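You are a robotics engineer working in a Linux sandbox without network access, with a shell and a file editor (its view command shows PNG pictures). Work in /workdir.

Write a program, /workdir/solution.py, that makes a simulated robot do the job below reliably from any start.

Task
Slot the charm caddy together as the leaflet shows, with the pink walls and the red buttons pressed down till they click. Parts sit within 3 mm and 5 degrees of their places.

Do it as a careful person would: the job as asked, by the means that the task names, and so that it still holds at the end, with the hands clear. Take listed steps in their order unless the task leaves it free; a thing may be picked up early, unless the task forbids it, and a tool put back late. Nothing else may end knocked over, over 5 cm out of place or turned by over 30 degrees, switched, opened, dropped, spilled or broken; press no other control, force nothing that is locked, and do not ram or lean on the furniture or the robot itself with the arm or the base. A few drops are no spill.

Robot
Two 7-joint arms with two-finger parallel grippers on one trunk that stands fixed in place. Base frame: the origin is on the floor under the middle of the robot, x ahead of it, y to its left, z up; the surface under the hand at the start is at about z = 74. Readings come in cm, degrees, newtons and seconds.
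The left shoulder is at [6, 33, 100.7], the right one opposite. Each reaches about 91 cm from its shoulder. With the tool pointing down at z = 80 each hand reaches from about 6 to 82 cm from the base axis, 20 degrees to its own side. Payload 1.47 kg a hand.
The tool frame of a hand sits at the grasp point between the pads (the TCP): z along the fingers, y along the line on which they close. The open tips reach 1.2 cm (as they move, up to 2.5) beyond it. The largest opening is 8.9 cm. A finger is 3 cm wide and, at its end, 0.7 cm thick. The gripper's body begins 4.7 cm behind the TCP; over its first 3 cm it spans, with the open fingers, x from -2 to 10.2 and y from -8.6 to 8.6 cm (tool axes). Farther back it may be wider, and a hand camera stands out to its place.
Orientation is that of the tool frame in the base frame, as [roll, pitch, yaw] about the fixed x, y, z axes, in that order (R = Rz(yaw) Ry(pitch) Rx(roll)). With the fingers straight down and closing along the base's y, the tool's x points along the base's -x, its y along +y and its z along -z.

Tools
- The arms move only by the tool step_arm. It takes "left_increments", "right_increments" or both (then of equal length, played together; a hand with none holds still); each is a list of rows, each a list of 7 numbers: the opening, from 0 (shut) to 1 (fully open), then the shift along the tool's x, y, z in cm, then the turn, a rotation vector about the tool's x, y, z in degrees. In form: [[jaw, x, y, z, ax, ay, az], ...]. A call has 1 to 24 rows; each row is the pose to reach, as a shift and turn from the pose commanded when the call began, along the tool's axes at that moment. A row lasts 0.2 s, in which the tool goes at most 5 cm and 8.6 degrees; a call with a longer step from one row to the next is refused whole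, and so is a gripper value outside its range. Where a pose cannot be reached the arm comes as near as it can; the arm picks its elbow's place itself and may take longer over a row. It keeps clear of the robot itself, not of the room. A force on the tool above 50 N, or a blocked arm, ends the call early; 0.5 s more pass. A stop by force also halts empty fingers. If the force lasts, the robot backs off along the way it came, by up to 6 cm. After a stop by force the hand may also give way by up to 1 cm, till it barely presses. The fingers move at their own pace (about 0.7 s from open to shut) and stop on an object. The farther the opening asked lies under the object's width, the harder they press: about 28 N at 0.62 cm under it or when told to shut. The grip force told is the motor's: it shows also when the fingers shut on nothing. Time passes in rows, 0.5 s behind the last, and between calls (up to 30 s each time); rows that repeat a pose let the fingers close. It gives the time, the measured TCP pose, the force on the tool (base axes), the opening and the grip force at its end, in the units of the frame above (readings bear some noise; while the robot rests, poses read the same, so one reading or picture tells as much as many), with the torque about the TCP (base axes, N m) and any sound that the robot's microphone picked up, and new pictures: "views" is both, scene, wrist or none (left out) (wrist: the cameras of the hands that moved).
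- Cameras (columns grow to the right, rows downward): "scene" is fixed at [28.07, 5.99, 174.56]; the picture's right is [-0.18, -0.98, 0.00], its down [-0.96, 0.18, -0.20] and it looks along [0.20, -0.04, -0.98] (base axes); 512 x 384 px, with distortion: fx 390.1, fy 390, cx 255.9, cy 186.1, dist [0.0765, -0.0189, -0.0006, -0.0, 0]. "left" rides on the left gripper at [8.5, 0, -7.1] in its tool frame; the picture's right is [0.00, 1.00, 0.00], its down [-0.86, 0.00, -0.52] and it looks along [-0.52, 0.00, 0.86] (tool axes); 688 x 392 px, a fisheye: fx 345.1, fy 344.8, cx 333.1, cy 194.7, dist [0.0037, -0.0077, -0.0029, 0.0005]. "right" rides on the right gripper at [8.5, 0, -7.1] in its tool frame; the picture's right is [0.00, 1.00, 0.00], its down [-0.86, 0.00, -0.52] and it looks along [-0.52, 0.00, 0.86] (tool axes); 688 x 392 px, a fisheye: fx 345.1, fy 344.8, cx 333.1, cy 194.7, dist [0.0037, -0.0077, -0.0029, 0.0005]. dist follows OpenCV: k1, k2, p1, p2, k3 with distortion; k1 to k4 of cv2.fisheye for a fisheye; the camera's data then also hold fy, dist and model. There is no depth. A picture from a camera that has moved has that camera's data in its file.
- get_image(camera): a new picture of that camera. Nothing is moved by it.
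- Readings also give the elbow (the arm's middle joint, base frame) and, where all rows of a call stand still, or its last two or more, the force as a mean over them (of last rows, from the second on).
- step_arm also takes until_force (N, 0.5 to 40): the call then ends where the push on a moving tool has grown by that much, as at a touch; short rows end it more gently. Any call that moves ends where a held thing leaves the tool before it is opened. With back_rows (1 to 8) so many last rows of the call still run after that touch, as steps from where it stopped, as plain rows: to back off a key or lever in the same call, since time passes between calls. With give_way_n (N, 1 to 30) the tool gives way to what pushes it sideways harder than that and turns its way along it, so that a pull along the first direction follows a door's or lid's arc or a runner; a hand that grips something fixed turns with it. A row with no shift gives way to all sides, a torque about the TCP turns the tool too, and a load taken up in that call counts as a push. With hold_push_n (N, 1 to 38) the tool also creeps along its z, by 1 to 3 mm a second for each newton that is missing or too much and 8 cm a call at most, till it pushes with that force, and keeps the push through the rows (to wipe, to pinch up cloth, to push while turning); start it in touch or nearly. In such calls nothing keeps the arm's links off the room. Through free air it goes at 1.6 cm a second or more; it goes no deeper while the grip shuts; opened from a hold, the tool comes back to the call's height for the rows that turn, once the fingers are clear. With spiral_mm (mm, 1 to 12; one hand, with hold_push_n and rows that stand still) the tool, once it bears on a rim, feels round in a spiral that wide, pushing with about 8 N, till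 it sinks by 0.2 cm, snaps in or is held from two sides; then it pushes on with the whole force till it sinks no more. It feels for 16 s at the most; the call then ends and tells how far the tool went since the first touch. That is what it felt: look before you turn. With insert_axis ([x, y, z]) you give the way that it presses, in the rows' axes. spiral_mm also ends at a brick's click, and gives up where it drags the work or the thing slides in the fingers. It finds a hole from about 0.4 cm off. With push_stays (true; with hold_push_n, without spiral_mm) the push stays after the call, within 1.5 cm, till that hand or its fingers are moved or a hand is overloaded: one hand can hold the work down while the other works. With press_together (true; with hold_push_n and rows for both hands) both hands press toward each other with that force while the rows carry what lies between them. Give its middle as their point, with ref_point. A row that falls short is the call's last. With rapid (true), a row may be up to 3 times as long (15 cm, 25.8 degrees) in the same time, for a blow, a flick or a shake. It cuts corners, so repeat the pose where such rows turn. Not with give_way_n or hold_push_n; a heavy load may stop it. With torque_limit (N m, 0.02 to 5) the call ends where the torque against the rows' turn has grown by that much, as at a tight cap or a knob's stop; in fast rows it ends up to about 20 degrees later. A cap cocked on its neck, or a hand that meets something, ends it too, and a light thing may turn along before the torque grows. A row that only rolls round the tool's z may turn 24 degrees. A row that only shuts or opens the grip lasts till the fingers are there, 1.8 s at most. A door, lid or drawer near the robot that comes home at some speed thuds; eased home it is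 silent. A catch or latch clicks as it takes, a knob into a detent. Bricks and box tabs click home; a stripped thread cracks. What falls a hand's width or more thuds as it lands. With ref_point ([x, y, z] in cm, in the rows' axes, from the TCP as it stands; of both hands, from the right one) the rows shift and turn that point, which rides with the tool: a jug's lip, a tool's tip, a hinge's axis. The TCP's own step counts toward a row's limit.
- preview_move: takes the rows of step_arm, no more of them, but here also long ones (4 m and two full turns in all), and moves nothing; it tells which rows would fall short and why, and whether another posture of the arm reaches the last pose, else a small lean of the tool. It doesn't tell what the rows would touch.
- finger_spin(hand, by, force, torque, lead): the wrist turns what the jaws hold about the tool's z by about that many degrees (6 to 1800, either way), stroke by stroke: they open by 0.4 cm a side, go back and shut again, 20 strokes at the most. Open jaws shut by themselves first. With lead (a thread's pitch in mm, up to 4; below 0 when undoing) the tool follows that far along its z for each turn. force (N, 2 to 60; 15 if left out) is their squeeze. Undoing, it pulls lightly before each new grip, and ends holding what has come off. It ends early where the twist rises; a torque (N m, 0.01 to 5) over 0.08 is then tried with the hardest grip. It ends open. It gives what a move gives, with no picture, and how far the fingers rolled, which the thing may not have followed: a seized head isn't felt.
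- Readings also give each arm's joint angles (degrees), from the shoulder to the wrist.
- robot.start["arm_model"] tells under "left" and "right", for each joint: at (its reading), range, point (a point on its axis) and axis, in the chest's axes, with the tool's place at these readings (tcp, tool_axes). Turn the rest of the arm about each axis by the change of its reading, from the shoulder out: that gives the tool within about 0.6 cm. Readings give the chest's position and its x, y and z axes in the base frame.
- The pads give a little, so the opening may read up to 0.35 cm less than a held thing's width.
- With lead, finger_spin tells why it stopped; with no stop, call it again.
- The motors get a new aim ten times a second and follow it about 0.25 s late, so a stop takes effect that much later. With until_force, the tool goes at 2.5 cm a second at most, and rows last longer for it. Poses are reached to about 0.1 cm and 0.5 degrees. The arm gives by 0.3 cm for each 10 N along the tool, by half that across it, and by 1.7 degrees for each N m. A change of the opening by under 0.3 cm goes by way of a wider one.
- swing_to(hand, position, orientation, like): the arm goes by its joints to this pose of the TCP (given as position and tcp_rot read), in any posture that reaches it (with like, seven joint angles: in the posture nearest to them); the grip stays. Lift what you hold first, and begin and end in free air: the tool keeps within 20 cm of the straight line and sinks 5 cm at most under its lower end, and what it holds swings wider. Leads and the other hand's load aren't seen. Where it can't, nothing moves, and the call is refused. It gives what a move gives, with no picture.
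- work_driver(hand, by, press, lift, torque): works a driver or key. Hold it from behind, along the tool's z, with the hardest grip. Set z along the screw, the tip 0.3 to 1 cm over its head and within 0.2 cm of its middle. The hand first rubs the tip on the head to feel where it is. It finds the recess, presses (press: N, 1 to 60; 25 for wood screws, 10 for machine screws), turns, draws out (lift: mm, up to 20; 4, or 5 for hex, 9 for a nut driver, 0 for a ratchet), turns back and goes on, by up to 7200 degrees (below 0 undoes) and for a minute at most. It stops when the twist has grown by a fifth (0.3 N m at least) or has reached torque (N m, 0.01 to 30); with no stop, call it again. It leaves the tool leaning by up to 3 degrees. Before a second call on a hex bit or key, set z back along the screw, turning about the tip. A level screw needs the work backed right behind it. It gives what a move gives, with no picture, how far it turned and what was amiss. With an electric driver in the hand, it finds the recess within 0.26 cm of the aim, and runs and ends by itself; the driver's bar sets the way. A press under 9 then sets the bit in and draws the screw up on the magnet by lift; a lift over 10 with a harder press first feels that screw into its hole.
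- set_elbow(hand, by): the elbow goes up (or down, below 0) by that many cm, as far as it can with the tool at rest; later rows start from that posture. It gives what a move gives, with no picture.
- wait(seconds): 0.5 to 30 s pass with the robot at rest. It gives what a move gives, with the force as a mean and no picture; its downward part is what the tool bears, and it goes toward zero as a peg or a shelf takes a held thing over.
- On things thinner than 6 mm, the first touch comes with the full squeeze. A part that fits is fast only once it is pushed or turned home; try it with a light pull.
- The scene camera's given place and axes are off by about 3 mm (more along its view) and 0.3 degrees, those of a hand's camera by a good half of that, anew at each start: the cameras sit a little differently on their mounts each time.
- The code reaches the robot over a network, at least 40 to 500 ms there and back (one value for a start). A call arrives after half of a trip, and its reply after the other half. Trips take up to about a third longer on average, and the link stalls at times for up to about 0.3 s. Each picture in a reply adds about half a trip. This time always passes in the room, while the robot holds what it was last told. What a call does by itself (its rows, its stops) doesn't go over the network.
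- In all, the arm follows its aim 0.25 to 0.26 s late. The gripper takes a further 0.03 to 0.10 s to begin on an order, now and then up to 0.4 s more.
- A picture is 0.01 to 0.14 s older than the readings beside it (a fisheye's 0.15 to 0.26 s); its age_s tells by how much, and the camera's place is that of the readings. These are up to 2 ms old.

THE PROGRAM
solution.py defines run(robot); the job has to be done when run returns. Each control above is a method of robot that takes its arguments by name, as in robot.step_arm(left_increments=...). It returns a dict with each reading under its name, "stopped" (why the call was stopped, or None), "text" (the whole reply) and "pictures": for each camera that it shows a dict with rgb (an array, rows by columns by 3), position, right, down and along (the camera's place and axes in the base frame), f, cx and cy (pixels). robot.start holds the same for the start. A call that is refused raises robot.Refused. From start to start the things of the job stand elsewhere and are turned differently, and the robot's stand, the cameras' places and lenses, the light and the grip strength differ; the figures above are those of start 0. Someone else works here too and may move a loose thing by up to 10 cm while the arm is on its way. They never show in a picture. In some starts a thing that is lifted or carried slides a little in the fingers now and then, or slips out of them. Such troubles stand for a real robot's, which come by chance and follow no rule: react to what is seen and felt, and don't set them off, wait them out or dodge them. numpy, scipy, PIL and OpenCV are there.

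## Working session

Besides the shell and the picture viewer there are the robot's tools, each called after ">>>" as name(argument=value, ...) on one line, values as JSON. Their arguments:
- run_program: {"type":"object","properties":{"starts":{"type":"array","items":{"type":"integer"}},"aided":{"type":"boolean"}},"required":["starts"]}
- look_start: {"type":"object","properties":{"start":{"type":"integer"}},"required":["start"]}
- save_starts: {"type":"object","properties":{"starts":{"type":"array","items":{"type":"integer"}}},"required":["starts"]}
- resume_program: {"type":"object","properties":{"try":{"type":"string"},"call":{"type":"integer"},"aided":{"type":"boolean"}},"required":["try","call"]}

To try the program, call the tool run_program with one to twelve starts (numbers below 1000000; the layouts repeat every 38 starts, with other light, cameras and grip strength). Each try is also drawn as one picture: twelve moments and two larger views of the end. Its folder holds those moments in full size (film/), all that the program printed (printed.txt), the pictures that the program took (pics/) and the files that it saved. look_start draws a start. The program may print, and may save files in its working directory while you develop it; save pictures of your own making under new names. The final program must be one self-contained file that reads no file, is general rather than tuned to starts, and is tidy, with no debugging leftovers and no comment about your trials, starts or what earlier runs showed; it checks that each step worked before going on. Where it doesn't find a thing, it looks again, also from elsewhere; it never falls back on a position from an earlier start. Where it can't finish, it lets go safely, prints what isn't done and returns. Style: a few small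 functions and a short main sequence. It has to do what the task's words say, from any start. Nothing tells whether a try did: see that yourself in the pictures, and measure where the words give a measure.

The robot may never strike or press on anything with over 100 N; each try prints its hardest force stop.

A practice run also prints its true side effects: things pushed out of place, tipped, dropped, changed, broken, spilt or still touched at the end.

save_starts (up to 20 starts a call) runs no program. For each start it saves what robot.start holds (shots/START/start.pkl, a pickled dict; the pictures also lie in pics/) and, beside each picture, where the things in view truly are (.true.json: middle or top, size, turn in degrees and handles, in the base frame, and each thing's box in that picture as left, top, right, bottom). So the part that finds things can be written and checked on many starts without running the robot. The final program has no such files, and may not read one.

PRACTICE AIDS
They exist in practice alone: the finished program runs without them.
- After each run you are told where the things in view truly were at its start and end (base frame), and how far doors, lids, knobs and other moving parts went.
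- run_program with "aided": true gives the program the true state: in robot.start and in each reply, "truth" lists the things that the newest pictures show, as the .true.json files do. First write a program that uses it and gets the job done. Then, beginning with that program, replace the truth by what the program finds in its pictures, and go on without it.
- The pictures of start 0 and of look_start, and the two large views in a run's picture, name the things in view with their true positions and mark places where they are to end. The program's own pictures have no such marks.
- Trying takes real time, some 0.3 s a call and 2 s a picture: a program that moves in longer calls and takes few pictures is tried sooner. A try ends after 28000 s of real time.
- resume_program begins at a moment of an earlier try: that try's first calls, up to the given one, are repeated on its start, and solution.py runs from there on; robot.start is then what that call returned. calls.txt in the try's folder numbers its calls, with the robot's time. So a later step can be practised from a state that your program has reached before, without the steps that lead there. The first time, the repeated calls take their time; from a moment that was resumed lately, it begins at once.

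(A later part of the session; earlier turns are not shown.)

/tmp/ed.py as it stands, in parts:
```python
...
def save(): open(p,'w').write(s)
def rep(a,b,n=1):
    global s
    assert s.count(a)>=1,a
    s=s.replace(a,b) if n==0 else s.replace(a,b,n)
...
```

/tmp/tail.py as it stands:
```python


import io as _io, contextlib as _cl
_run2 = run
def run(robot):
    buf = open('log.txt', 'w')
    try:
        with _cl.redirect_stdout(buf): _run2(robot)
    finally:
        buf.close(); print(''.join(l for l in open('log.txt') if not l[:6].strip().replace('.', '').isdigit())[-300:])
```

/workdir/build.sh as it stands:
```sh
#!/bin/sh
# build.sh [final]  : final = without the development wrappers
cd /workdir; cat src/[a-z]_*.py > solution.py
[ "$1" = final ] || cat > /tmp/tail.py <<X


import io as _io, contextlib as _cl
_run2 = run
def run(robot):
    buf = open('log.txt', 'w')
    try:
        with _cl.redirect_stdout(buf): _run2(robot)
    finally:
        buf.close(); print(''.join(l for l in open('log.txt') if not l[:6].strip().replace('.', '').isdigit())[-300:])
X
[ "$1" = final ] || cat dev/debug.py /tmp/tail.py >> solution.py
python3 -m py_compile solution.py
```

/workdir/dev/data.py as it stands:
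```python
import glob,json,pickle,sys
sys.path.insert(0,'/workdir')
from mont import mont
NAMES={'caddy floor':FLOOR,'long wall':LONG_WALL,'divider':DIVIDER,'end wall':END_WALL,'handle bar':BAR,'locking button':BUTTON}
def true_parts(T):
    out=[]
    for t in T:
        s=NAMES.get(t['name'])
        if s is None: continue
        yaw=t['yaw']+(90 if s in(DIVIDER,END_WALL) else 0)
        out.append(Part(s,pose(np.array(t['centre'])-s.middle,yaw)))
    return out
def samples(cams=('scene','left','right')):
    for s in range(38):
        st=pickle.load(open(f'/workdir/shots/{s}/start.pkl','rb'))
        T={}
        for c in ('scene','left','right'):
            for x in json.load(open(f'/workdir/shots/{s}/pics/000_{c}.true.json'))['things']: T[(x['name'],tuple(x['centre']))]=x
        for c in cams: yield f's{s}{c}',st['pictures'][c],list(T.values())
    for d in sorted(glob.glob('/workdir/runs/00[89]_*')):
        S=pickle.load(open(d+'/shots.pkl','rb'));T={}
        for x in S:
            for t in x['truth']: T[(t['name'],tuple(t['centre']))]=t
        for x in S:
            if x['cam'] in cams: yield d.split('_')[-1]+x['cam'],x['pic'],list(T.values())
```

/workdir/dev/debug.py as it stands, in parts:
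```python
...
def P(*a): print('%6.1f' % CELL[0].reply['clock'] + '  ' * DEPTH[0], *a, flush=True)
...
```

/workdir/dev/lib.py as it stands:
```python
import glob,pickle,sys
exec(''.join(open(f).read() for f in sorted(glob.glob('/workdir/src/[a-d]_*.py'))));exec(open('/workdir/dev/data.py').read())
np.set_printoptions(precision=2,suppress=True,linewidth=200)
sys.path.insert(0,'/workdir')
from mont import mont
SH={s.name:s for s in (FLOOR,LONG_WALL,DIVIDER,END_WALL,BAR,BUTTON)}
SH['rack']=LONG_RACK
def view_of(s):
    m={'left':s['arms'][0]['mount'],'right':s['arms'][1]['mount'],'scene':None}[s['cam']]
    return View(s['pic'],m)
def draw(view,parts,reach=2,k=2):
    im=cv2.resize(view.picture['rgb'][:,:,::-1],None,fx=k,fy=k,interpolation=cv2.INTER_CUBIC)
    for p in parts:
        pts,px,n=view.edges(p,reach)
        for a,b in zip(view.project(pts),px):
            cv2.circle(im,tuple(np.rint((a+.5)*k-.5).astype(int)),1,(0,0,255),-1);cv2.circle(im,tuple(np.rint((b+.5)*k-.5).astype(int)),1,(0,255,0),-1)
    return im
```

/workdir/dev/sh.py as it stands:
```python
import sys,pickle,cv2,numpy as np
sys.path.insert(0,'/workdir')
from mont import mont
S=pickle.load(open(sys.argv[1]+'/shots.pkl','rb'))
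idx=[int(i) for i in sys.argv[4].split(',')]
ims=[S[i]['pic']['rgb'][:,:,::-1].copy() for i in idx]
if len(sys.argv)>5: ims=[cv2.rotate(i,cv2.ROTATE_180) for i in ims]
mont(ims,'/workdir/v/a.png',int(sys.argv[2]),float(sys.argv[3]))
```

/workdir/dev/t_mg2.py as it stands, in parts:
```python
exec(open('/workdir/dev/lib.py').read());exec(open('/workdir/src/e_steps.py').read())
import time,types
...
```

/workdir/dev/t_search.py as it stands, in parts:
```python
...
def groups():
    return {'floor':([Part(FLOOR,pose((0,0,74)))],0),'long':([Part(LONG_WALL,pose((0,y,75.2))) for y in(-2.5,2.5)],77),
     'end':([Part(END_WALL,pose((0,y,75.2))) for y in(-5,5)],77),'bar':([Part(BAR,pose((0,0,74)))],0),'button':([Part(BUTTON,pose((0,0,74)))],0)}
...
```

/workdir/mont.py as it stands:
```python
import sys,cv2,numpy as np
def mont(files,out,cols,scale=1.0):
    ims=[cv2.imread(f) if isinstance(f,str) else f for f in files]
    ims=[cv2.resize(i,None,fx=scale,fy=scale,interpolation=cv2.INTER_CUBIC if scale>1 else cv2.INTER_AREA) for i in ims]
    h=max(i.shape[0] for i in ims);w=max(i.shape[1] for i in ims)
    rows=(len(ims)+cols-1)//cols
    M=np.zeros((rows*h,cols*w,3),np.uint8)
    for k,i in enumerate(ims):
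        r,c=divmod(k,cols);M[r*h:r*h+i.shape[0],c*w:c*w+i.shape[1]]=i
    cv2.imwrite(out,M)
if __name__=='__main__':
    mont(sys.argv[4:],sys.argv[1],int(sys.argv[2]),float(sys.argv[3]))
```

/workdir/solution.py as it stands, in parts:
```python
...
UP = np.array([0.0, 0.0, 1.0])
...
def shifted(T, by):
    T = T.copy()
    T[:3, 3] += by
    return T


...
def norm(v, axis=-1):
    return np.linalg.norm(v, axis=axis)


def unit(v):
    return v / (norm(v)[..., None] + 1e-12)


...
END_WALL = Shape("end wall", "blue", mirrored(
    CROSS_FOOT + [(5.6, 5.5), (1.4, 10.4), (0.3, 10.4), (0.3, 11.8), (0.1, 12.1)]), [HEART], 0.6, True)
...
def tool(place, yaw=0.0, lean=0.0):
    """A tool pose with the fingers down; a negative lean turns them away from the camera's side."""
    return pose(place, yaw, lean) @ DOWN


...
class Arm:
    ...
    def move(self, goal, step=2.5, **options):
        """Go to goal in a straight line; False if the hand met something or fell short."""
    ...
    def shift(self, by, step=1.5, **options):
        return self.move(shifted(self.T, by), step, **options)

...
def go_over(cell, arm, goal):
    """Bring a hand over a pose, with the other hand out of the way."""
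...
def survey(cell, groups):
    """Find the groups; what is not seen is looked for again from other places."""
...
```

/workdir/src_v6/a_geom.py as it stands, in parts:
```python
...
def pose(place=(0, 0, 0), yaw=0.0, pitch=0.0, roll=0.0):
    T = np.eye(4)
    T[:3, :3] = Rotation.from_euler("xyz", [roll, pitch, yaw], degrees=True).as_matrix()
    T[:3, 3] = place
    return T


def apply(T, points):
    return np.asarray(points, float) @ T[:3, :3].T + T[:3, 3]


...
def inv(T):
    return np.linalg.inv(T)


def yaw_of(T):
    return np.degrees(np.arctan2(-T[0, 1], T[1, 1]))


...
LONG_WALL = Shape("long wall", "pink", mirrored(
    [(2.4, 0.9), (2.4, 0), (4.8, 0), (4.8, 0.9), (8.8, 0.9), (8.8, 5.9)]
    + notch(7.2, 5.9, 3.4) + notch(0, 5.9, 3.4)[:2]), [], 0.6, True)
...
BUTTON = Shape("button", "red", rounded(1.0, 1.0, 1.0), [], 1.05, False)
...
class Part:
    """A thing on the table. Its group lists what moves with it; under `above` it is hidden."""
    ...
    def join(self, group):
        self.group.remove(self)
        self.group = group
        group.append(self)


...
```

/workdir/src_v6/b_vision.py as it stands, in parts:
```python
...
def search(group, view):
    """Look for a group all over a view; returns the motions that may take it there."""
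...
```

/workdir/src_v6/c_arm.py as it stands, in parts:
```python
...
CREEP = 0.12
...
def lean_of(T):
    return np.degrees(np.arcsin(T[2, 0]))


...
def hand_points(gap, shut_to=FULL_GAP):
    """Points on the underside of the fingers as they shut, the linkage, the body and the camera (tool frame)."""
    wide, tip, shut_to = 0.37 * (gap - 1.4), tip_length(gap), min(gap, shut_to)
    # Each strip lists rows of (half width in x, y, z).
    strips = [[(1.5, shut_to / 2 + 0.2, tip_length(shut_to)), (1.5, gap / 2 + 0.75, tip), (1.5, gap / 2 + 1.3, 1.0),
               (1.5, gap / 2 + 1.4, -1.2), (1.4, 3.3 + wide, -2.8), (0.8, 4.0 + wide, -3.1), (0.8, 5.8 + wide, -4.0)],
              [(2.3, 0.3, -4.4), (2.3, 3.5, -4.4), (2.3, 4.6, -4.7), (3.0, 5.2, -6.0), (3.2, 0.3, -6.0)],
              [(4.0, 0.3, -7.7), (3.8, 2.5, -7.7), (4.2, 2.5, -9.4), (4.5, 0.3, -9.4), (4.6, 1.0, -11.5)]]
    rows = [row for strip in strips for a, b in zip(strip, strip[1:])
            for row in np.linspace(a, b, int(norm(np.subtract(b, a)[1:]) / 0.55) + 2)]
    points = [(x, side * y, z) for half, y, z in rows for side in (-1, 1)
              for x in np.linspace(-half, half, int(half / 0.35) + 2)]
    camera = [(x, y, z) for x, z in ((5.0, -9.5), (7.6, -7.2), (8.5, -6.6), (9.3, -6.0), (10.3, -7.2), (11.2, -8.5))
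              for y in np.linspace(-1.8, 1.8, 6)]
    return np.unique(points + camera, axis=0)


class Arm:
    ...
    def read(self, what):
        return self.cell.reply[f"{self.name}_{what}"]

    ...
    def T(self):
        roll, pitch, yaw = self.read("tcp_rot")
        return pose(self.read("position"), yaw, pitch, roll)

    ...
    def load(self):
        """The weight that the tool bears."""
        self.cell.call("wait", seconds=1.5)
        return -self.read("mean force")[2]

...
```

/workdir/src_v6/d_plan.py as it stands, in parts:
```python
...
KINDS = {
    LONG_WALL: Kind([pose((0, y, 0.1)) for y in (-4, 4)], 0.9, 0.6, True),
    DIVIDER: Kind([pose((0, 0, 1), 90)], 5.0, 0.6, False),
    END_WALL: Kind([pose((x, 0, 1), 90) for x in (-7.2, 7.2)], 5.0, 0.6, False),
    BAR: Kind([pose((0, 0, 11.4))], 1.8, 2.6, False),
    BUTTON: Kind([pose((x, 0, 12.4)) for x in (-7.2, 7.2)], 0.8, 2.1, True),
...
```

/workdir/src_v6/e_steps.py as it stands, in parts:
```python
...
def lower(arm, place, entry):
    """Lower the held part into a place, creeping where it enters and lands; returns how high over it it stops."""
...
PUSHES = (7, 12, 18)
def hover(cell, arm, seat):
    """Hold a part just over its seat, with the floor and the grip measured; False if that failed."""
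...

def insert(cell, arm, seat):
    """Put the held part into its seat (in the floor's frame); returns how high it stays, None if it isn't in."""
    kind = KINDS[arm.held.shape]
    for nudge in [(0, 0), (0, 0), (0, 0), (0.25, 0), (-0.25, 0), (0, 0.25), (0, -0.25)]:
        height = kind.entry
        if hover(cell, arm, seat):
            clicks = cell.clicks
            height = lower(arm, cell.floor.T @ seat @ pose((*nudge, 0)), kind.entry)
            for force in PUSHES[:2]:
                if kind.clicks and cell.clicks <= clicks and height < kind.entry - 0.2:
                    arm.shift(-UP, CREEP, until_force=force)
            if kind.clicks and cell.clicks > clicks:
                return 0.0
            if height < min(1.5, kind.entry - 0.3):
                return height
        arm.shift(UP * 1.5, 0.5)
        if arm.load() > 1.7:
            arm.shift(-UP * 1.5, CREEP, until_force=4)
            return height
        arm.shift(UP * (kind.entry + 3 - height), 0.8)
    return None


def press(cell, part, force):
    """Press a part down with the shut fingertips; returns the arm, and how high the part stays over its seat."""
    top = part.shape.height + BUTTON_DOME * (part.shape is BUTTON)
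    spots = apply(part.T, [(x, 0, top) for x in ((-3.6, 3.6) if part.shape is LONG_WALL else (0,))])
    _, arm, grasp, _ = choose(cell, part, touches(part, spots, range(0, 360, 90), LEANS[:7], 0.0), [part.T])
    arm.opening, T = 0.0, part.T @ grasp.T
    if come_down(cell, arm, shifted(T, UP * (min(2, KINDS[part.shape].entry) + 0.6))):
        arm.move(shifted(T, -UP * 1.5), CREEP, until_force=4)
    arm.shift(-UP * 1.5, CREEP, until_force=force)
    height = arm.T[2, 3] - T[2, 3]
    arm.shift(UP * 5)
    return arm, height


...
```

```bash
cd /workdir && cat > dev/tries.py <<'X'
import sys,re,collections
D=collections.defaultdict(list)
for run in sys.argv[1:]:
    cur=None;ins=False
    for l in open(run+'/log.txt'):
        m=re.search(r'> install (.*)',l)
        if m: cur=m.group(1).strip()
        if '> insert' in l: ins=True;L=[]
        m=re.search(r'^ *[0-9.]+ +lower (\S+)',l)
        if m and ins: L.append(m.group(1))
        if '< insert' in l: ins=False;D[cur].append((run[5:],L))
for k,v in D.items():
    print(k,len(v),[ (r,' '.join(L)) for r,L in v if len(L)>1])
    print('   last',sorted(float(L[-1]) for r,L in v if L))
X
python3 dev/tries.py runs/017_* runs/018_* runs/020_*
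```

```text
long wall 54 [('017_start12', '0.75 0.73 -0.14'), ('017_start23', '0.90 0.05'), ('018_start21', '0.87 0.01'), ('018_start25', '0.88 0.89 0.13'), ('018_start26', '0.87 0.01'), ('020_start28', '1.03 0.99 0.99 1.00 0.97 0.98 0.06'), ('020_start29', '0.78 0.03'), ('020_start31', '0.89 0.74 0.02'), ('020_start32', '0.91 0.88 0.78 0.86 0.75 0.89 0.69'), ('020_start34', '1.01 1.10 0.83 1.07 0.17'), ('020_start35', '0.93 0.04'), ('020_start36', '0.76 0.04'), ('020_start37', '0.92 -0.00')]
   last [-0.14, -0.07, -0.06, -0.02, -0.0, 0.0, 0.0, 0.0, 0.0, 0.0, -0.0, 0.01, 0.01, 0.01, 0.01, 0.01, 0.02, 0.02, 0.02, 0.02, 0.02, 0.02, 0.02, 0.02, 0.02, 0.02, 0.02, 0.02, 0.02, 0.02, 0.02, 0.02, 0.03, 0.03, 0.03, 0.03, 0.03, 0.03, 0.03, 0.03, 0.04, 0.04, 0.04, 0.04, 0.05, 0.06, 0.12, 0.13, 0.13, 0.15, 0.17, 0.57, 0.59, 0.69]
divider 27 [('017_start20', '2.48 2.47 2.46 2.48 4.98 2.47 -0.02')]
   last [-0.11, -0.08, -0.07, -0.04, -0.03, -0.02, -0.02, -0.02, -0.01, -0.01, -0.01, 0.0, 0.0, 0.0, 0.01, 0.01, 0.01, 0.01, 0.01, 0.02, 0.02, 0.02, 0.02, 0.02, 0.03, 0.04, 0.32]
end wall 52 [('017_start12', '2.41 -0.04'), ('017_start13', '4.56 4.99'), ('017_start13', '2.49 2.38 -0.13'), ('017_start15', '2.47 2.48 0.00'), ('017_start15', '5.02 0.08'), ('017_start18', '2.51 -0.01'), ('017_start19', '2.62 0.13'), ('020_start31', '2.43 0.00'), ('020_start31', '2.43 0.00'), ('020_start34', '2.84 0.34'), ('020_start35', '2.42 0.04'), ('020_start37', '2.49 -0.02')]
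   last [-0.13, -0.09, -0.07, -0.04, -0.03, -0.02, -0.02, -0.02, -0.02, -0.01, -0.01, -0.0, 0.0, 0.0, -0.0, -0.0, -0.0, 0.0, -0.0, 0.0, 0.0, 0.0, 0.01, 0.01, 0.01, 0.01, 0.01, 0.01, 0.01, 0.02, 0.02, 0.02, 0.02, 0.02, 0.03, 0.03, 0.04, 0.04, 0.04, 0.04, 0.05, 0.06, 0.06, 0.08, 0.08, 0.11, 0.11, 0.13, 0.22, 0.34, 0.53, 4.99]
handle bar 26 [('018_start25', '1.51 -0.05')]
   last [-0.05, 0.08, 0.09, 0.09, 0.09, 0.09, 0.1, 0.1, 0.1, 0.1, 0.1, 0.11, 0.11, 0.11, 0.11, 0.12, 0.12, 0.12, 0.12, 0.13, 0.13, 0.13, 0.13, 0.15, 0.15, 0.28]
button 53 [('018_start26', '1.19 1.23 1.21 0.93 1.21 1.19 1.20'), ('020_start30', '0.65 0.15'), ('020_start32', '0.74 0.14')]
   last [-0.34, -0.04, 0.03, 0.1, 0.1, 0.11, 0.11, 0.11, 0.12, 0.12, 0.12, 0.12, 0.12, 0.13, 0.13, 0.13, 0.13, 0.13, 0.13, 0.13, 0.13, 0.13, 0.13, 0.13, 0.13, 0.14, 0.14, 0.14, 0.14, 0.14, 0.14, 0.14, 0.14, 0.14, 0.14, 0.14, 0.14, 0.15, 0.15, 0.15, 0.15, 0.15, 0.15, 0.15, 0.16, 0.17, 0.17, 0.4, 0.46, 0.49, 0.58, 0.59, 1.2]
```

```bash
cd /workdir && cat > /tmp/h.py <<'X'
exec(open('/workdir/dev/lib.py').read())
S=pickle.load(open('runs/020_start36/shots.pkl','rb'))
for i,place in ((65,(57.05,2.53,77.4)),(67,(57.09,2.49,77.4)),(69,(56.98,2.56,77.4)),(71,(57.22,2.46,76.85))):
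    s=S[i];T=s['arms'][s['cam']=='right']['T'].copy();T[:3,3]=place
    ps=[Part(SH[n],t,a) for n,t,a in s['parts']]
    print(i,s['cam'],yaw_of(T),lean_of(T))
    hand=KDTree(hand_points(3.9))
    for j in s['placed']:
        L=apply(inv(T),apply(ps[j].T,ps[j].shape.skin));d,k=hand.query(L)
        if d.min()<3.5: print('   ',ps[j].shape.name,round(d.min(),2),L[d.argmin()],hand.data[k[d.argmin()]])
print([(t['name'],t['centre']) for t in S[65]['truth']])
X
python3 /tmp/h.py; python3 dev/sh.py runs/020_start36 2 1.2 65,67,69,71; ls runs/020_start36/film
```

```text
65 left -60.034042034091584 -9.8
    floor 1.9 [-3.27 -2.97  3.01] [-1.5  -2.7   2.39]
    long wall 2.54 [-4.02  2.69  2.74] [-1.5   2.7   2.39]
    long wall 2.57 [-3.59 -4.69  1.42] [-1.5  -3.25  1.  ]
    end wall 2.67 [-6.97 -1.15 -8.64] [-4.44 -0.74 -9.4 ]
    handle bar 1.55 [-5.43 -1.32 -7.38] [-3.92 -1.18 -7.7 ]
67 right -80.2536411390646 -10.299999999999999
    floor 1.42 [-2.77  3.06  2.93] [-1.5   2.7   2.39]
    long wall 1.71 [-3.    4.02  1.31] [-1.5   3.25  1.  ]
    long wall 3.24 [-4.67 -3.12  2.92] [-1.5  -2.7   2.39]
    end wall 2.64 [-6.35  2.17 -6.89] [-3.84  2.06 -7.7 ]
    handle bar 1.57 [-5.49  0.68 -7.34] [-3.96  0.74 -7.7 ]
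69 left -100.00000000000001 -10.399999999999999
    floor 0.99 [-2.17  3.27  2.84] [-1.5   2.7   2.39]
    long wall 1.2 [-2.06  5.07 -2.26] [-1.4   4.22 -2.8 ]
    end wall 1.3 [-4.01  5.35 -5.19] [-3.   5.2 -6. ]
    handle bar 1.17 [-5.11  2.64 -8.21] [-4.    2.5  -8.55]
71 right -40.10000000000001 -10.0
    floor 1.02 [-2.38 -3.23  2.3 ] [-1.5  -2.88  1.93]
    long wall 3.26 [-4.56  1.06  2.68] [-1.5   2.15  2.39]
    long wall 1.53 [-2.1  -6.19 -2.83] [-0.8  -5.82 -3.55]
    end wall 1.42 [-4.22 -5.85 -5.7 ] [-3.  -5.2 -6. ]
    handle bar 0.79 [-4.83 -2.76 -8.85] [-4.1  -2.5  -8.97]
[('caddy floor', [62.0, -9.3, 74.5]), ('divider', [62.0, -9.3, 77.5]), ('end wall', [58.9, -2.8, 81.1]), ('end wall', [65.0, -15.8, 81.1]), ('handle bar', [61.9, -9.3, 86.0]), ('long wall', [65.6, -7.6, 77.1]), ('long wall', [58.4, -11.0, 77.1]), ('locking button', [57.0, 2.7, 74.7]), ('locking button', [65.0, -15.8, 87.2]), ('slotted block', [69.8, 17.4, 75.5]), ('address label', [67.3, 35.5, 81.5]), ('label feeder', [71.1, 35.5, 77.7]), ('slotted block', [73.6, -29.1, 75.5]), ('leaflet', [99.3, -14.0, 87.3])]
00_0s.png
01_20s.png
02_50s.png
03_93s.png
04_120s.png
05_156s.png
06_200s.png
07_256s.png
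08_325s.png
09_453s.png
10_566s.png
11_687s.png
```

View /workdir/v/a.png

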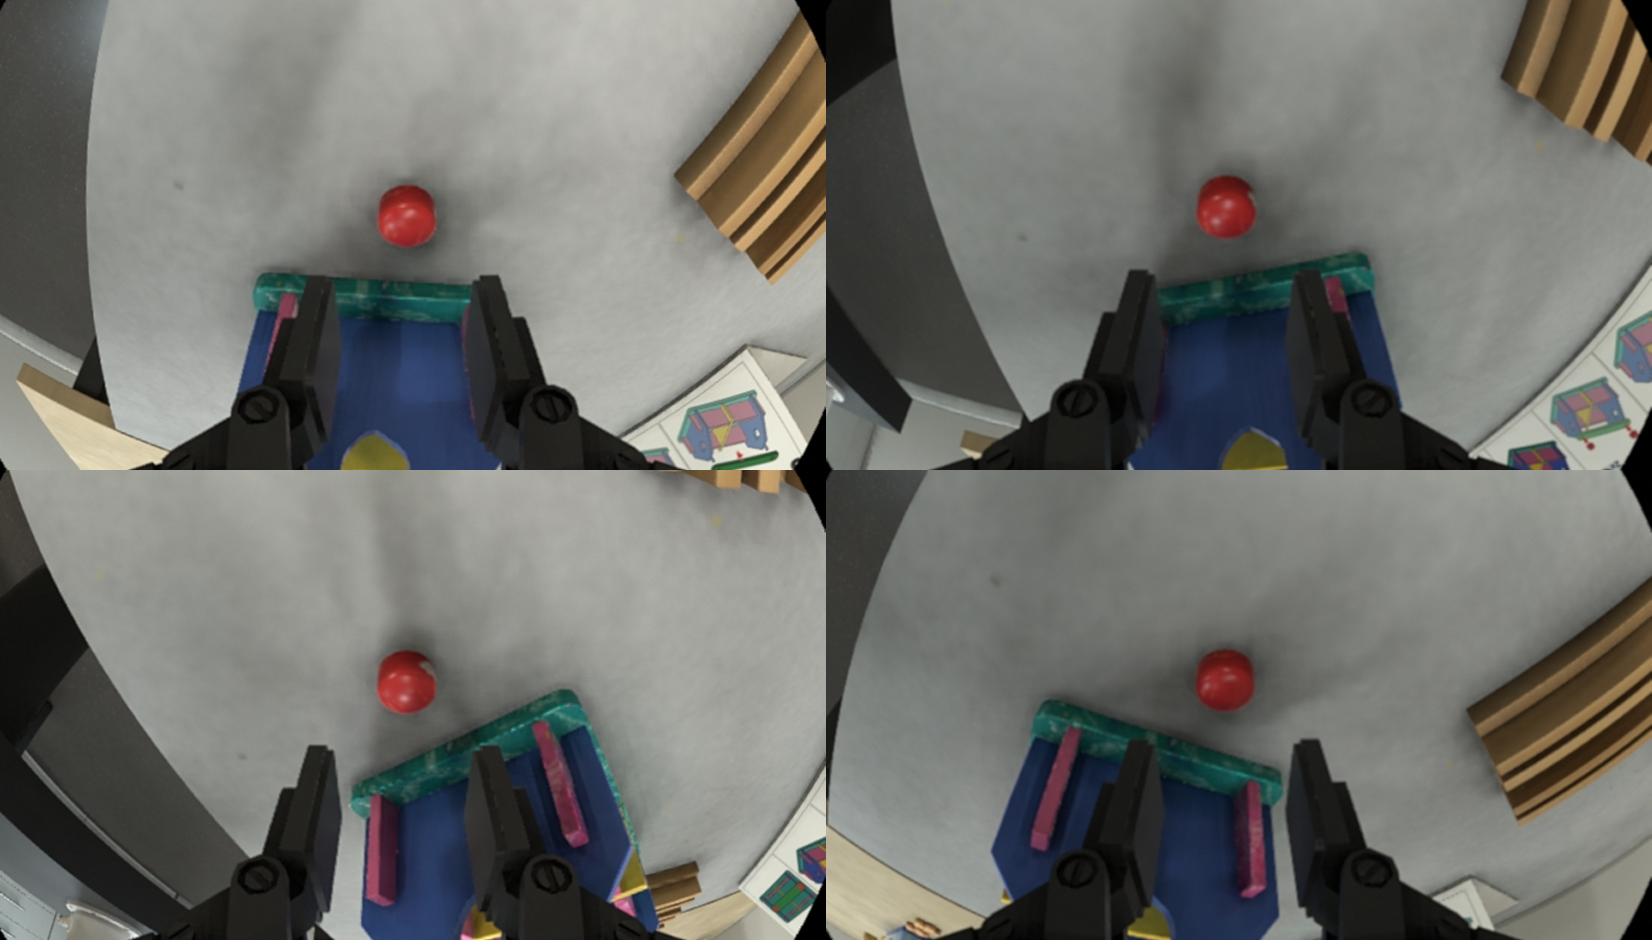

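```bash
cd /workdir && cat bx.sh && cat > dev/x_back.py <<'X'


def assemble(cell):
    arm = cell.arms[1]
    survey(cell, cell.groups)
    T = [t for t in cell.reply['truth'] if t['name'] == 'end wall']
    rack = cell.groups[2]
    wall = min([p for p in rack if p.shape is END_WALL], key=lambda p: -p.place[1])
    out = unit((wall.place - rack[-1].place) * [1, 1, 0])
    t = min(T, key=lambda t: norm(t['centre'] - wall.middle))
    peg = np.array([*t['centre'][:2], t['centre'][2] + 6.05])
    yaw = np.degrees(np.arctan2(-out[1], -out[0]))
    arm.opening = 3.9
    first = True
    for x in (-5.0, -5.7, -6.5, -7.5, -9):
        row = []
        for y in (-3.5, -2.5, -1.5, 0, 1.5, 2.5, 3.5):
            G = tool((0, 0, 0), yaw)
            G = shifted(G, peg - G[:3, :3] @ [x, y, -3.5])
            if first: go_over(cell, arm, G); first = False
            arm.move(G, until_force=4)
            free = arm.shift(-UP * 6.8, 0.4, until_force=2.5)
            row.append(' -- ' if free else '%.1f' % (arm.T[2, 3] - peg[2]))
            arm.move(G)
        print('x', x, row)
    clicked = True
X
./bx.sh dev/x_back.py; sed -i 's/\[-300:\]/[-900:]/' solution.py
```

```text
#!/bin/sh
# bx.sh extra files : development build with test rigs
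cd /workdir; ./build.sh; cat src/[a-z]_*.py dev/debug.py "$@" /tmp/tail.py > solution.py; python3 -m py_compile solution.py
```

>>> run_program(starts=[29], aided=true)

```text
start 29: the program ran to its end; ended at 324 s after 132 calls; force stops 0; side effects: none; picture: runs/021_start29/film.png
truly, at the start (base frame, cm): caddy floor middle [58.3, -5.5, 74.5], turned 20.0 degrees; divider middle [61.8, -24.7, 77.7], turned -104.0 degrees; end wall middle [60.5, -29.5, 81.3], turned -104.0 degrees; end wall middle [63.0, -19.8, 81.3], turned -104.0 degrees; handle bar middle [47.5, 17.1, 74.5], turned -102.0 degrees; long wall middle [61.9, 19.0, 78.1], turned -86.0 degrees; long wall middle [66.9, 19.3, 78.1], turned -86.0 degrees; locking button middle [56.3, 12.3, 74.7], turned 22.0 degrees; locking button middle [38.3, -13.3, 74.7], turned 100.0 degrees; slotted block middle [64.4, 19.2, 75.5], turned -86.0 degrees; address label middle [57.3, 40.5, 81.5], turned -90.0 degrees; slotted block middle [61.8, -24.7, 75.5], turned -14.0 degrees; label feeder middle [61.1, 40.5, 77.7], turned -90.0 degrees
truly, at the end (base frame, cm): caddy floor middle [58.5, -5.3, 74.5], turned 20.0 degrees; divider middle [61.8, -24.7, 77.7], turned -104.0 degrees; end wall middle [60.5, -29.5, 81.3], turned -104.0 degrees; end wall middle [63.0, -19.8, 81.3], turned -104.0 degrees; handle bar middle [47.5, 17.1, 74.5], turned -102.0 degrees; long wall middle [61.9, 19.0, 78.1], turned -86.0 degrees; long wall middle [66.9, 19.3, 78.1], turned -86.0 degrees; locking button middle [56.3, 12.3, 74.7], turned 22.0 degrees; locking button middle [38.3, -13.3, 74.7], turned 100.0 degrees; address label middle [57.3, 40.5, 81.5], turned -90.0 degrees; label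 feeder middle [61.1, 40.5, 77.7], turned -90.0 degrees; blue tape gun middle [54.9, 55.4, 76.9], turned 10.0 degrees; flower head middle [53.2, -58.9, 74.6], turned 3.0 degrees; flower head middle [62.2, -50.5, 74.6], turned -28.0 degrees; flower head middle [53.2, -67.6, 74.6], turned -59.0 degrees; brown carton right bottom flap middle [45.2, 73.5, 74.4], turned to -0.0 degrees (shut 90.0, open 0.0)
truly, parts that move: brown carton right bottom flap turns from 90 (shut) to 0 (open) degrees: -0 at the start, -0 to -0 on the way, -0 at the end
x -5.0 [' -- ', '-9.8', '-8.1', '-8.1', '-8.1', '-9.9', ' -- ']
x -5.7 [' -- ', '-9.9', '-9.9', '-8.1', '-8.1', '-9.8', ' -- ']
x -6.5 [' -- ', ' -- ', ' -- ', ' -- ', ' -- ', '-9.9', '-9.9']
x -7.5 [' -- ', ' -- ', ' -- ', ' -- ', '-9.9', '-9.9', '-9.9']
x -9 [' -- ', ' -- ', '-10.0', '-9.9', '-9.9', '-9.9', '-9.9']
cpu 9 s, pictures 9
```

```bash
cd /workdir && cat /tmp/ed.py; cat > /tmp/e1.py <<'X'
exec(open('/tmp/ed.py').read())
load('c_arm.py')
rep('''    camera = [(x, y, z) for x, z in ((5.0, -9.5), (7.6, -7.2), (8.5, -6.6), (9.3, -6.0), (10.3, -7.2), (11.2, -8.5))
              for y in np.linspace(-1.8, 1.8, 6)]
    return np.unique(points + camera, axis=0)''','''    camera = [(5.0, -9.5), (7.6, -7.2), (8.5, -6.6), (9.3, -6.0), (10.3, -7.2), (11.2, -8.5)]
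    bracket = [(-4.7, -8.1), (-5.4, -8.1), (-6.0, -8.1)]
    return np.unique(points + [(x, y, z) for x, z in camera + bracket for y in np.linspace(-1.8, 1.8, 6)], axis=0)''')
save()
load('e_steps.py')
a=s.index('def insert(cell');b=s.index('def press(cell')
s=s[:a]+'''def sink(cell, arm, place):
    """Lower the held part into a place, and push one that clicks until it does; returns how high it stays."""
    kind, clicks = KINDS[arm.held.shape], cell.clicks
    height = lower(arm, place, kind.entry)
    for force, depth in zip(PUSHES, (0, 0.2)):
        if kind.clicks and cell.clicks <= clicks and height < kind.entry - depth:
            arm.shift(-UP, CREEP, until_force=force)
    return 0.0 if kind.clicks and cell.clicks > clicks else height


def insert(cell, arm, seat):
    """Put the held part into its seat, feeling around it if need be; returns how high it stays, None if it isn't in."""
    entry = KINDS[arm.held.shape].entry
    for reach in (0, 0.2, 0.2, 0.35, 0.2):
        if not hover(cell, arm, seat):
            arm.shift(UP * 4.5, 0.8)
            continue
        for nudge in dict.fromkeys([(0, 0), (reach, 0), (-reach, 0), (0, reach), (0, -reach)]):
            height = sink(cell, arm, cell.floor.T @ seat @ pose((*nudge, 0)))
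            if height < min(1.5, entry - 0.3):
                return height
            arm.shift(UP * 1.5, 0.5)
            if arm.load() > 1.7:
                arm.shift(-UP * 1.5, CREEP, until_force=4)
                return height
            arm.shift(UP * max(0, entry - height), 0.8)
    return None


'''+s[b:]
save()
X
python3 /tmp/e1.py && ./build.sh && grep -n "def sink" -A32 src/e_steps.py | head -50
```

```text
def load(n):
    global s,p
    p='/workdir/'+(n if '/' in n else 'src/'+n);s=open(p).read()
def save(): open(p,'w').write(s)
def rep(a,b,n=1):
    global s
    assert s.count(a)>=1,a
    s=s.replace(a,b) if n==0 else s.replace(a,b,n)
def between(a,b,new):
    global s
    i=s.index(a);j=s.index(b,i) if b else len(s)
    s=s[:i]+new+s[j:]
451:def sink(cell, arm, place):
452-    """Lower the held part into a place, and push one that clicks until it does; returns how high it stays."""
453-    kind, clicks = KINDS[arm.held.shape], cell.clicks
454-    height = lower(arm, place, kind.entry)
455-    for force, depth in zip(PUSHES, (0, 0.2)):
456-        if kind.clicks and cell.clicks <= clicks and height < kind.entry - depth:
457-            arm.shift(-UP, CREEP, until_force=force)
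458-    return 0.0 if kind.clicks and cell.clicks > clicks else height
459-
460-
461-def insert(cell, arm, seat):
462-    """Put the held part into its seat, feeling around it if need be; returns how high it stays, None if it isn't in."""
463-    entry = KINDS[arm.held.shape].entry
464-    for reach in (0, 0.2, 0.2, 0.35, 0.2):
465-        if not hover(cell, arm, seat):
466-            arm.shift(UP * 4.5, 0.8)
467-            continue
468-        for nudge in dict.fromkeys([(0, 0), (reach, 0), (-reach, 0), (0, reach), (0, -reach)]):
469-            height = sink(cell, arm, cell.floor.T @ seat @ pose((*nudge, 0)))
470-            if height < min(1.5, entry - 0.3):
471-                return height
472-            arm.shift(UP * 1.5, 0.5)
473-            if arm.load() > 1.7:
474-                arm.shift(-UP * 1.5, CREEP, until_force=4)
475-                return height
476-            arm.shift(UP * max(0, entry - height), 0.8)
477-    return None
478-
479-
480-def press(cell, part, force):
481-    """Press a part down with the shut fingertips; returns the arm, and how high the part stays over its seat."""
482-    top = part.shape.height + BUTTON_DOME * (part.shape is BUTTON)
483-    spots = apply(part.T, [(x, 0, top) for x in ((-3.6, 3.6) if part.shape is LONG_WALL else (0,))])
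```

```bash
cd /workdir && sed -i 's/if height < min(1.5, entry - 0.3):/if height < min(1.2, entry - 0.3):/' src/e_steps.py && ./build.sh; cat dev/x_pop.py; for r in $(grep -l " pop" runs/*/log.txt); do echo $r; grep -E " (pop|snap)" $r | sed 's/J \[[^]]*\]//; s/  */ /g' | cut -c1-170; done 2>/dev/null | tail -70
```

```text
# ---- test rig: push too hard on purpose
_rel = release
def release(arm):
    if arm.held and arm.held.shape in (END_WALL, BUTTON):
        P('hard push'); arm.shift(-UP * 1.5, 0.3, until_force=20)
    _rel(arm)
runs/011_start10/log.txt
 163.0 . l 8 [69.14 -4.6 79.48] y140 e0.54/0.6 F [0.3, 0.3, -0.6] g0.60 {'until_force': 6} STOP(the force on the tool changed by as much) snap
 206.9 . l 8 [ 64.09 -10.74 79.49] y139 e0.52/0.3 F [-0.9, 0.3, -0.1] g0.64 {'until_force': 6} STOP(the force on the tool changed by as much) snap
 321.8 . r 22 [ 72.15 -12.52 84.98] y-130 e0.51/0.1 F [-0.3, 0.2, 0.1] g0.60 {'until_force': 6} STOP(the force on the tool changed by as much) pop
runs/011_start22/log.txt
 138.1 . l 8 [66.07 11.59 79.37] y130 e0.53/0.3 F [-0.8, -0.2, 0.6] g0.59 {'until_force': 6} STOP(the force on the tool changed by as much) snap
 172.4 . l 8 [60.17 6.14 79.51] y130 e0.55/0.1 F [-1.4, -0.4, 0.4] g0.59 {'until_force': 6} STOP(the force on the tool changed by as much) snap
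 258.2 . r 24 [ 48.02 -15.44 107.54] y-19 e0.15/0.3 F [0.4, -0.8, 0.3] g0.60 pop, thud
runs/016_start13/log.txt
 371.8 . l 10 [63.19 6.9 79.37] y-90 e0.41/0.2 F [-0.3, 0.0, -0.1] g0.59 {'until_force': 6} STOP(the force on the tool changed by as much) snap held ERR[long wall [-0.01 
 423.7 . l 10 [55.06 7.14 79.57] y90 e0.56/0.2 F [-0.1, 0.1, -1.8] g0.58 {'until_force': 6} STOP(the force on the tool changed by as much) snap held ERR[long wall [ 0.05 
 466.1 DROPPED [ 31.56 -41.81 103.08] None snap
 586.0 DROPPED [ 52.61 5.8 100.85] None snap
 943.9 DROPPED [ 62.67 -13.15 94.9 ] stopped in row 10 (right hand): the held thing left the tool; the commanded pose is now the measured one snap
1226.4 DROPPED [ 32.11 41.84 103.21] None snap
1698.7 . l 10 [59.13 14.47 89.55] y-90 e0.59/0.1 F [-0.7, 0.2, 0.0] g2.03 {'until_force': 6} STOP(the force on the tool changed by as much) snap, pop held ERR[button [-0.
1746.5 . r 9 [58.96 0.14 89.06] y89 e0.63/0.2 F [0.3, 0.5, 0.6] g2.09 {'until_force': 6} STOP(the force on the tool changed by as much) snap held ERR[button [-0.07 -0.04 
runs/017_start12/log.txt
 195.7 . l 10 [57.73 1.27 79.49] y-115 e0.36/0.3 F [0.4, -0.5, -1.5] g0.60 {'until_force': 6} STOP(the force on the tool changed by as much) snap held ERR[long wall [-0.0
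 249.3 . l 10 [50.82 4.85 79.54] y-115 e0.53/0.1 F [0.1, -0.2, 0.3] g0.61 {'until_force': 6} STOP(the force on the tool changed by as much) snap held ERR[long wall [ 0.06
 531.7 . l 9 [57.79 9.7 89.19] y25 e0.66/0.1 F [-0.5, 0.2, 1.1] g2.09 {'until_force': 6} STOP(the force on the tool changed by as much) snap held ERR[button [0.01 0.01 0.
 605.5 . l 10 [51.55 -3.47 89.36] y74 e0.65/0.1 F [0.8, -0.8, 0.3] g2.06 {'until_force': 6} STOP(the force on the tool changed by as much) snap held ERR[button [ 0. -0.01
 665.9 . r 6 [51.64 -3.31 91.73] y60 e0.29/0.2 F [-0.3, -0.4, -0.6] g2.02 pop held ERR[button [-0.1 -0.07 -0.52] 0.0 tilt0]
 684.9 . r 9 [51.77 -3.37 89.01] y61 e0.16/0.3 F [-2.0, 0.1, 2.9] g2.02 {'until_force': 6} snap held ERR[button [-0.08 -0.13 -0.44] 0.0 tilt0]
runs/017_start13/log.txt
 108.5 . l 10 [63.09 6.9 79.45] y-90 e0.55/0.2 F [0.7, -0.6, -1.3] g0.61 {'until_force': 6} STOP(the force on the tool changed by as much) snap held ERR[long wall [ 0.03 
 152.4 DROPPED [55.17 6.84 81.75] None snap
 381.3 . l 10 [55.39 7.1 79.82] y-90 e0.63/0.2 F [-0.4, -0.5, -1.1] g0.62 {'until_force': 6} STOP(the force on the tool changed by as much) snap held ERR[long wall [-0.15
 484.0 . r 24 [58.76 14.21 89.51] y175 e5.07/0.3 F [-0.1, 0.0, 0.0] g0.58 {'until_force': 6} STOP(the force on the tool changed by as much) pop held ERR[end wall [ 0.02 0
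 499.6 . r 24 [58.94 14.11 89.94] y-179 e5.50/0.3 F [-0.6, 0.8, 0.0] g0.58 {'until_force': 6} STOP(the force on the tool changed by as much) snap held ERR[end wall [-0.01
 639.2 DROPPED [42.49 1.97 79.56] None snap
 765.5 . l 10 [59.75 -0.54 89.47] y110 e0.65/0.3 F [0.7, -0.1, 1.4] g2.04 {'until_force': 6} STOP(the force on the tool changed by as much) snap held ERR[button [-0.06 0.
 821.0 . r 10 [59.63 14.26 89.42] y-130 e0.62/0.4 F [-0.1, -1.2, 0.6] g2.03 {'until_force': 6} STOP(the force on the tool changed by as much) snap held ERR[button [-0.03 
runs/017_start15/log.txt
 111.3 . l 10 [67.02 10.33 79.58] y-60 e0.51/0.3 F [-0.2, 0.5, 0.9] g0.58 {'until_force': 6} STOP(the force on the tool changed by as much) snap held ERR[long wall [ 0.07
 166.7 . l 10 [60.12 6.23 79.42] y121 e0.53/0.2 F [-0.8, 0.2, -0.1] g0.60 {'until_force': 6} STOP(the force on the tool changed by as much) snap held ERR[long wall [ 0.04
 430.5 . r 24 [59.42 14.03 84.97] y-147 e0.58/0.3 F [-0.2, 0.9, 0.5] g0.59 {'until_force': 6} STOP(the force on the tool changed by as much) pop held ERR[end wall [ 0.07 
 567.6 . r 10 [67.68 2.39 89.31] y-118 e0.62/0.5 F [-0.2, -0.3, 0.2] g2.09 {'until_force': 6} STOP(the force on the tool changed by as much) snap held ERR[button [-0. 0.0
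 616.6 . r 9 [59.68 14.49 89.77] y-168 e0.99/0.1 F [0.7, -1.3, -1.6] g2.07 {'until_force': 6} STOP(the force on the tool changed by as much) snap held ERR[button [-0.12 -
 645.4 . l 9 [60.02 14.23 90.37] y32 e2.10/0.8 F [-0.9, 0.0, 1.6] g0.00 {'until_force': 20} STOP(the force on the tool changed by as much) pop 
runs/017_start20/log.txt
 95.4 . l 10 [60.76 7.93 79.58] y170 e0.54/0.1 F [-0.4, 0.0, 1.0] g0.59 {'until_force': 6} STOP(the force on the tool changed by as much) snap held ERR[long wall [ 0.16 -
 145.0 . l 10 [59.65 -0.19 80.41] y170 e0.51/0.2 F [-0.4, 0.9, 0.2] g0.59 {'until_force': 6} STOP(the force on the tool changed by as much) snap held ERR[long wall [ 0.12
 510.5 . r 9 [68.59 2.73 89.23] y-149 e0.50/0.5 F [0.7, 0.3, 6.6] g2.06 {'until_force': 6} SHORT snap held ERR[button [ 0.1 0.12 -0.24] 0.0 tilt1]
 512.1 . r 8 [68.57 2.68 89.24] y-149 e1.51/0.4 F [-1.1, 0.1, 1.4] g2.06 {'until_force': 12} STOP(the force on the tool changed by as much) pop held ERR[button [ 0.17 0.1
 571.5 . r 10 [54.25 4.92 89.4 ] y160 e0.68/0.2 F [-0.7, 0.3, 0.2] g2.07 {'until_force': 6} STOP(the force on the tool changed by as much) snap held ERR[button [-0.03 -0.
```

```bash
cd /workdir && cat > dev/x_pop.py <<'X'


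# ---- test rig: wrench a clicked part on purpose
_rel = release
def release(arm):
    if arm.held and arm.held.shape in (LONG_WALL, BUTTON) and arm.cell.clicks > 0:
        T, before = arm.T, arm.cell.clicks
        for angle, down in ((4, 0.2), (-4, 0.2), (7, 0.4), (-7, 0.4)):
            if arm.cell.clicks >= before:
                P('wrench', angle); arm.move(shifted(T @ pose(roll=angle), -UP * down)); arm.move(T)
        if arm.cell.clicks < before: arm.move(shifted(T, UP * 0.3))
    _rel(arm)
X
./bx.sh dev/x_pop.py
```

```text
(no output)
```

>>> run_program(starts=[26,37], aided=true)

```text
start 26: the program ran to its end; ended at 1813 s after 727 calls; force stops 0; side effects: none; picture: runs/022_start26/film.png
truly, at the start (base frame, cm): caddy floor middle [65.2, 13.7, 74.5], turned -94.0 degrees; divider middle [69.8, -7.0, 77.7], turned -99.0 degrees; end wall middle [69.0, -12.0, 81.3], turned -99.0 degrees; end wall middle [70.6, -2.1, 81.3], turned -99.0 degrees; handle bar middle [50.1, 18.6, 74.5], turned -91.0 degrees; long wall middle [67.1, 38.8, 78.1], turned -88.0 degrees; long wall middle [72.1, 39.0, 78.1], turned -88.0 degrees; locking button middle [43.3, 0.8, 74.7], turned -176.0 degrees; locking button middle [53.6, 6.1, 74.7], turned 176.0 degrees; flower head middle [58.1, -52.7, 74.6], turned -59.0 degrees; flower head middle [58.2, -44.0, 74.6], turned 3.0 degrees; flower head middle [67.2, -52.3, 74.6], turned 34.0 degrees; flower head middle [67.0, -44.2, 74.6], turned -90.0 degrees; leaf collar middle [76.0, -60.0, 74.7], turned -78.0 degrees; leaf collar middle [76.0, -49.0, 74.7], turned -92.0 degrees; flower head middle [67.2, -35.6, 74.6], turned -28.0 degrees
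truly, at the end (base frame, cm): caddy floor middle [64.8, 12.2, 74.5], turned -82.0 degrees; divider middle [64.9, 12.2, 77.5], turned -82.0 degrees; end wall middle [63.8, 19.4, 81.1], turned -82.0 degrees; end wall middle [65.9, 5.1, 81.1], turned -82.0 degrees; handle bar middle [64.9, 12.3, 86.0], turned -82.0 degrees; long wall middle [68.8, 12.8, 77.1], turned 98.0 degrees; long wall middle [60.9, 11.7, 77.1], turned 98.0 degrees; locking button middle [63.8, 19.4, 87.2], turned -143.0 degrees; locking button middle [65.9, 5.1, 87.2], turned -172.0 degrees; flower head middle [58.2, -44.0, 74.6], turned 3.0 degrees; address label middle [62.3, 55.5, 81.5], turned -90.0 degrees; flower head middle [58.1, -52.7, 74.6], turned -59.0 degrees
Not finished: a wall or a button does not click. Still to be fitted: nothing else.
cpu 257 s, pictures 145

start 37: the program ran to its end; ended at 1011 s after 448 calls; force stops 0; side effects: none; picture: runs/022_start37/film.png
truly, at the start (base frame, cm): caddy floor middle [57.8, 7.8, 74.5], turned -86.0 degrees; divider middle [63.5, -13.9, 77.7], turned -67.0 degrees; end wall middle [65.5, -18.5, 81.3], turned -67.0 degrees; end wall middle [61.6, -9.3, 81.3], turned -67.0 degrees; handle bar middle [43.6, 14.6, 74.5], turned -67.0 degrees; long wall middle [58.5, 28.2, 78.1], turned -92.0 degrees; long wall middle [63.5, 28.0, 78.1], turned -92.0 degrees; locking button middle [41.1, -8.5, 74.7], turned 88.0 degrees; locking button middle [37.6, -17.5, 74.7], turned -178.0 degrees; slotted block middle [61.0, 28.1, 75.5], turned -92.0 degrees; slotted block middle [63.5, -13.9, 75.5], turned 23.0 degrees; address label middle [57.3, 50.5, 81.5], turned -90.0 degrees; flower head middle [62.2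, -40.5, 74.6], turned -28.0 degrees; label feeder middle [61.1, 50.5, 77.7], turned -90.0 degrees; flower head middle [53.2, -48.9, 74.6], turned 3.0 degrees; flower head middle [62.1, -49.2, 74.6], turned -90.0 degrees
truly, at the end (base frame, cm): caddy floor middle [59.1, 6.9, 74.5], turned -90.0 degrees; divider middle [59.1, 6.9, 77.5], turned -90.0 degrees; end wall middle [59.1, 14.1, 81.1], turned -90.0 degrees; end wall middle [59.0, -0.3, 81.1], turned -90.0 degrees; handle bar middle [59.0, 6.9, 86.0], turned -90.0 degrees; long wall middle [63.1, 6.9, 77.1], turned -90.0 degrees; long wall middle [55.1, 6.9, 77.1], turned -90.0 degrees; locking button middle [59.0, -0.3, 87.2], turned 60.0 degrees; locking button middle [59.1, 14.1, 87.2], turned -155.0 degrees; address label middle [57.3, 50.5, 81.5], turned -90.0 degrees; flower head middle [53.2, -48.9, 74.6], turned 3.0 degrees; flower head middle [53.2, -57.6, 74.6], turned -59.0 degrees; label feeder middle [61.1, 50.5, 77.7], turned -90.0 degrees; flower head middle [62.2, -40.5, 74.6], turned -28.0 degrees; flower head middle [62.1, -49.2, 74.6], turned -90.0 degrees; slotted block middle [61.0, 28.1, 75.5], turned -92.0 degrees
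Not finished: a wall or a button does not click. Still to be fitted: nothing else.
cpu 53 s, pictures 73
```

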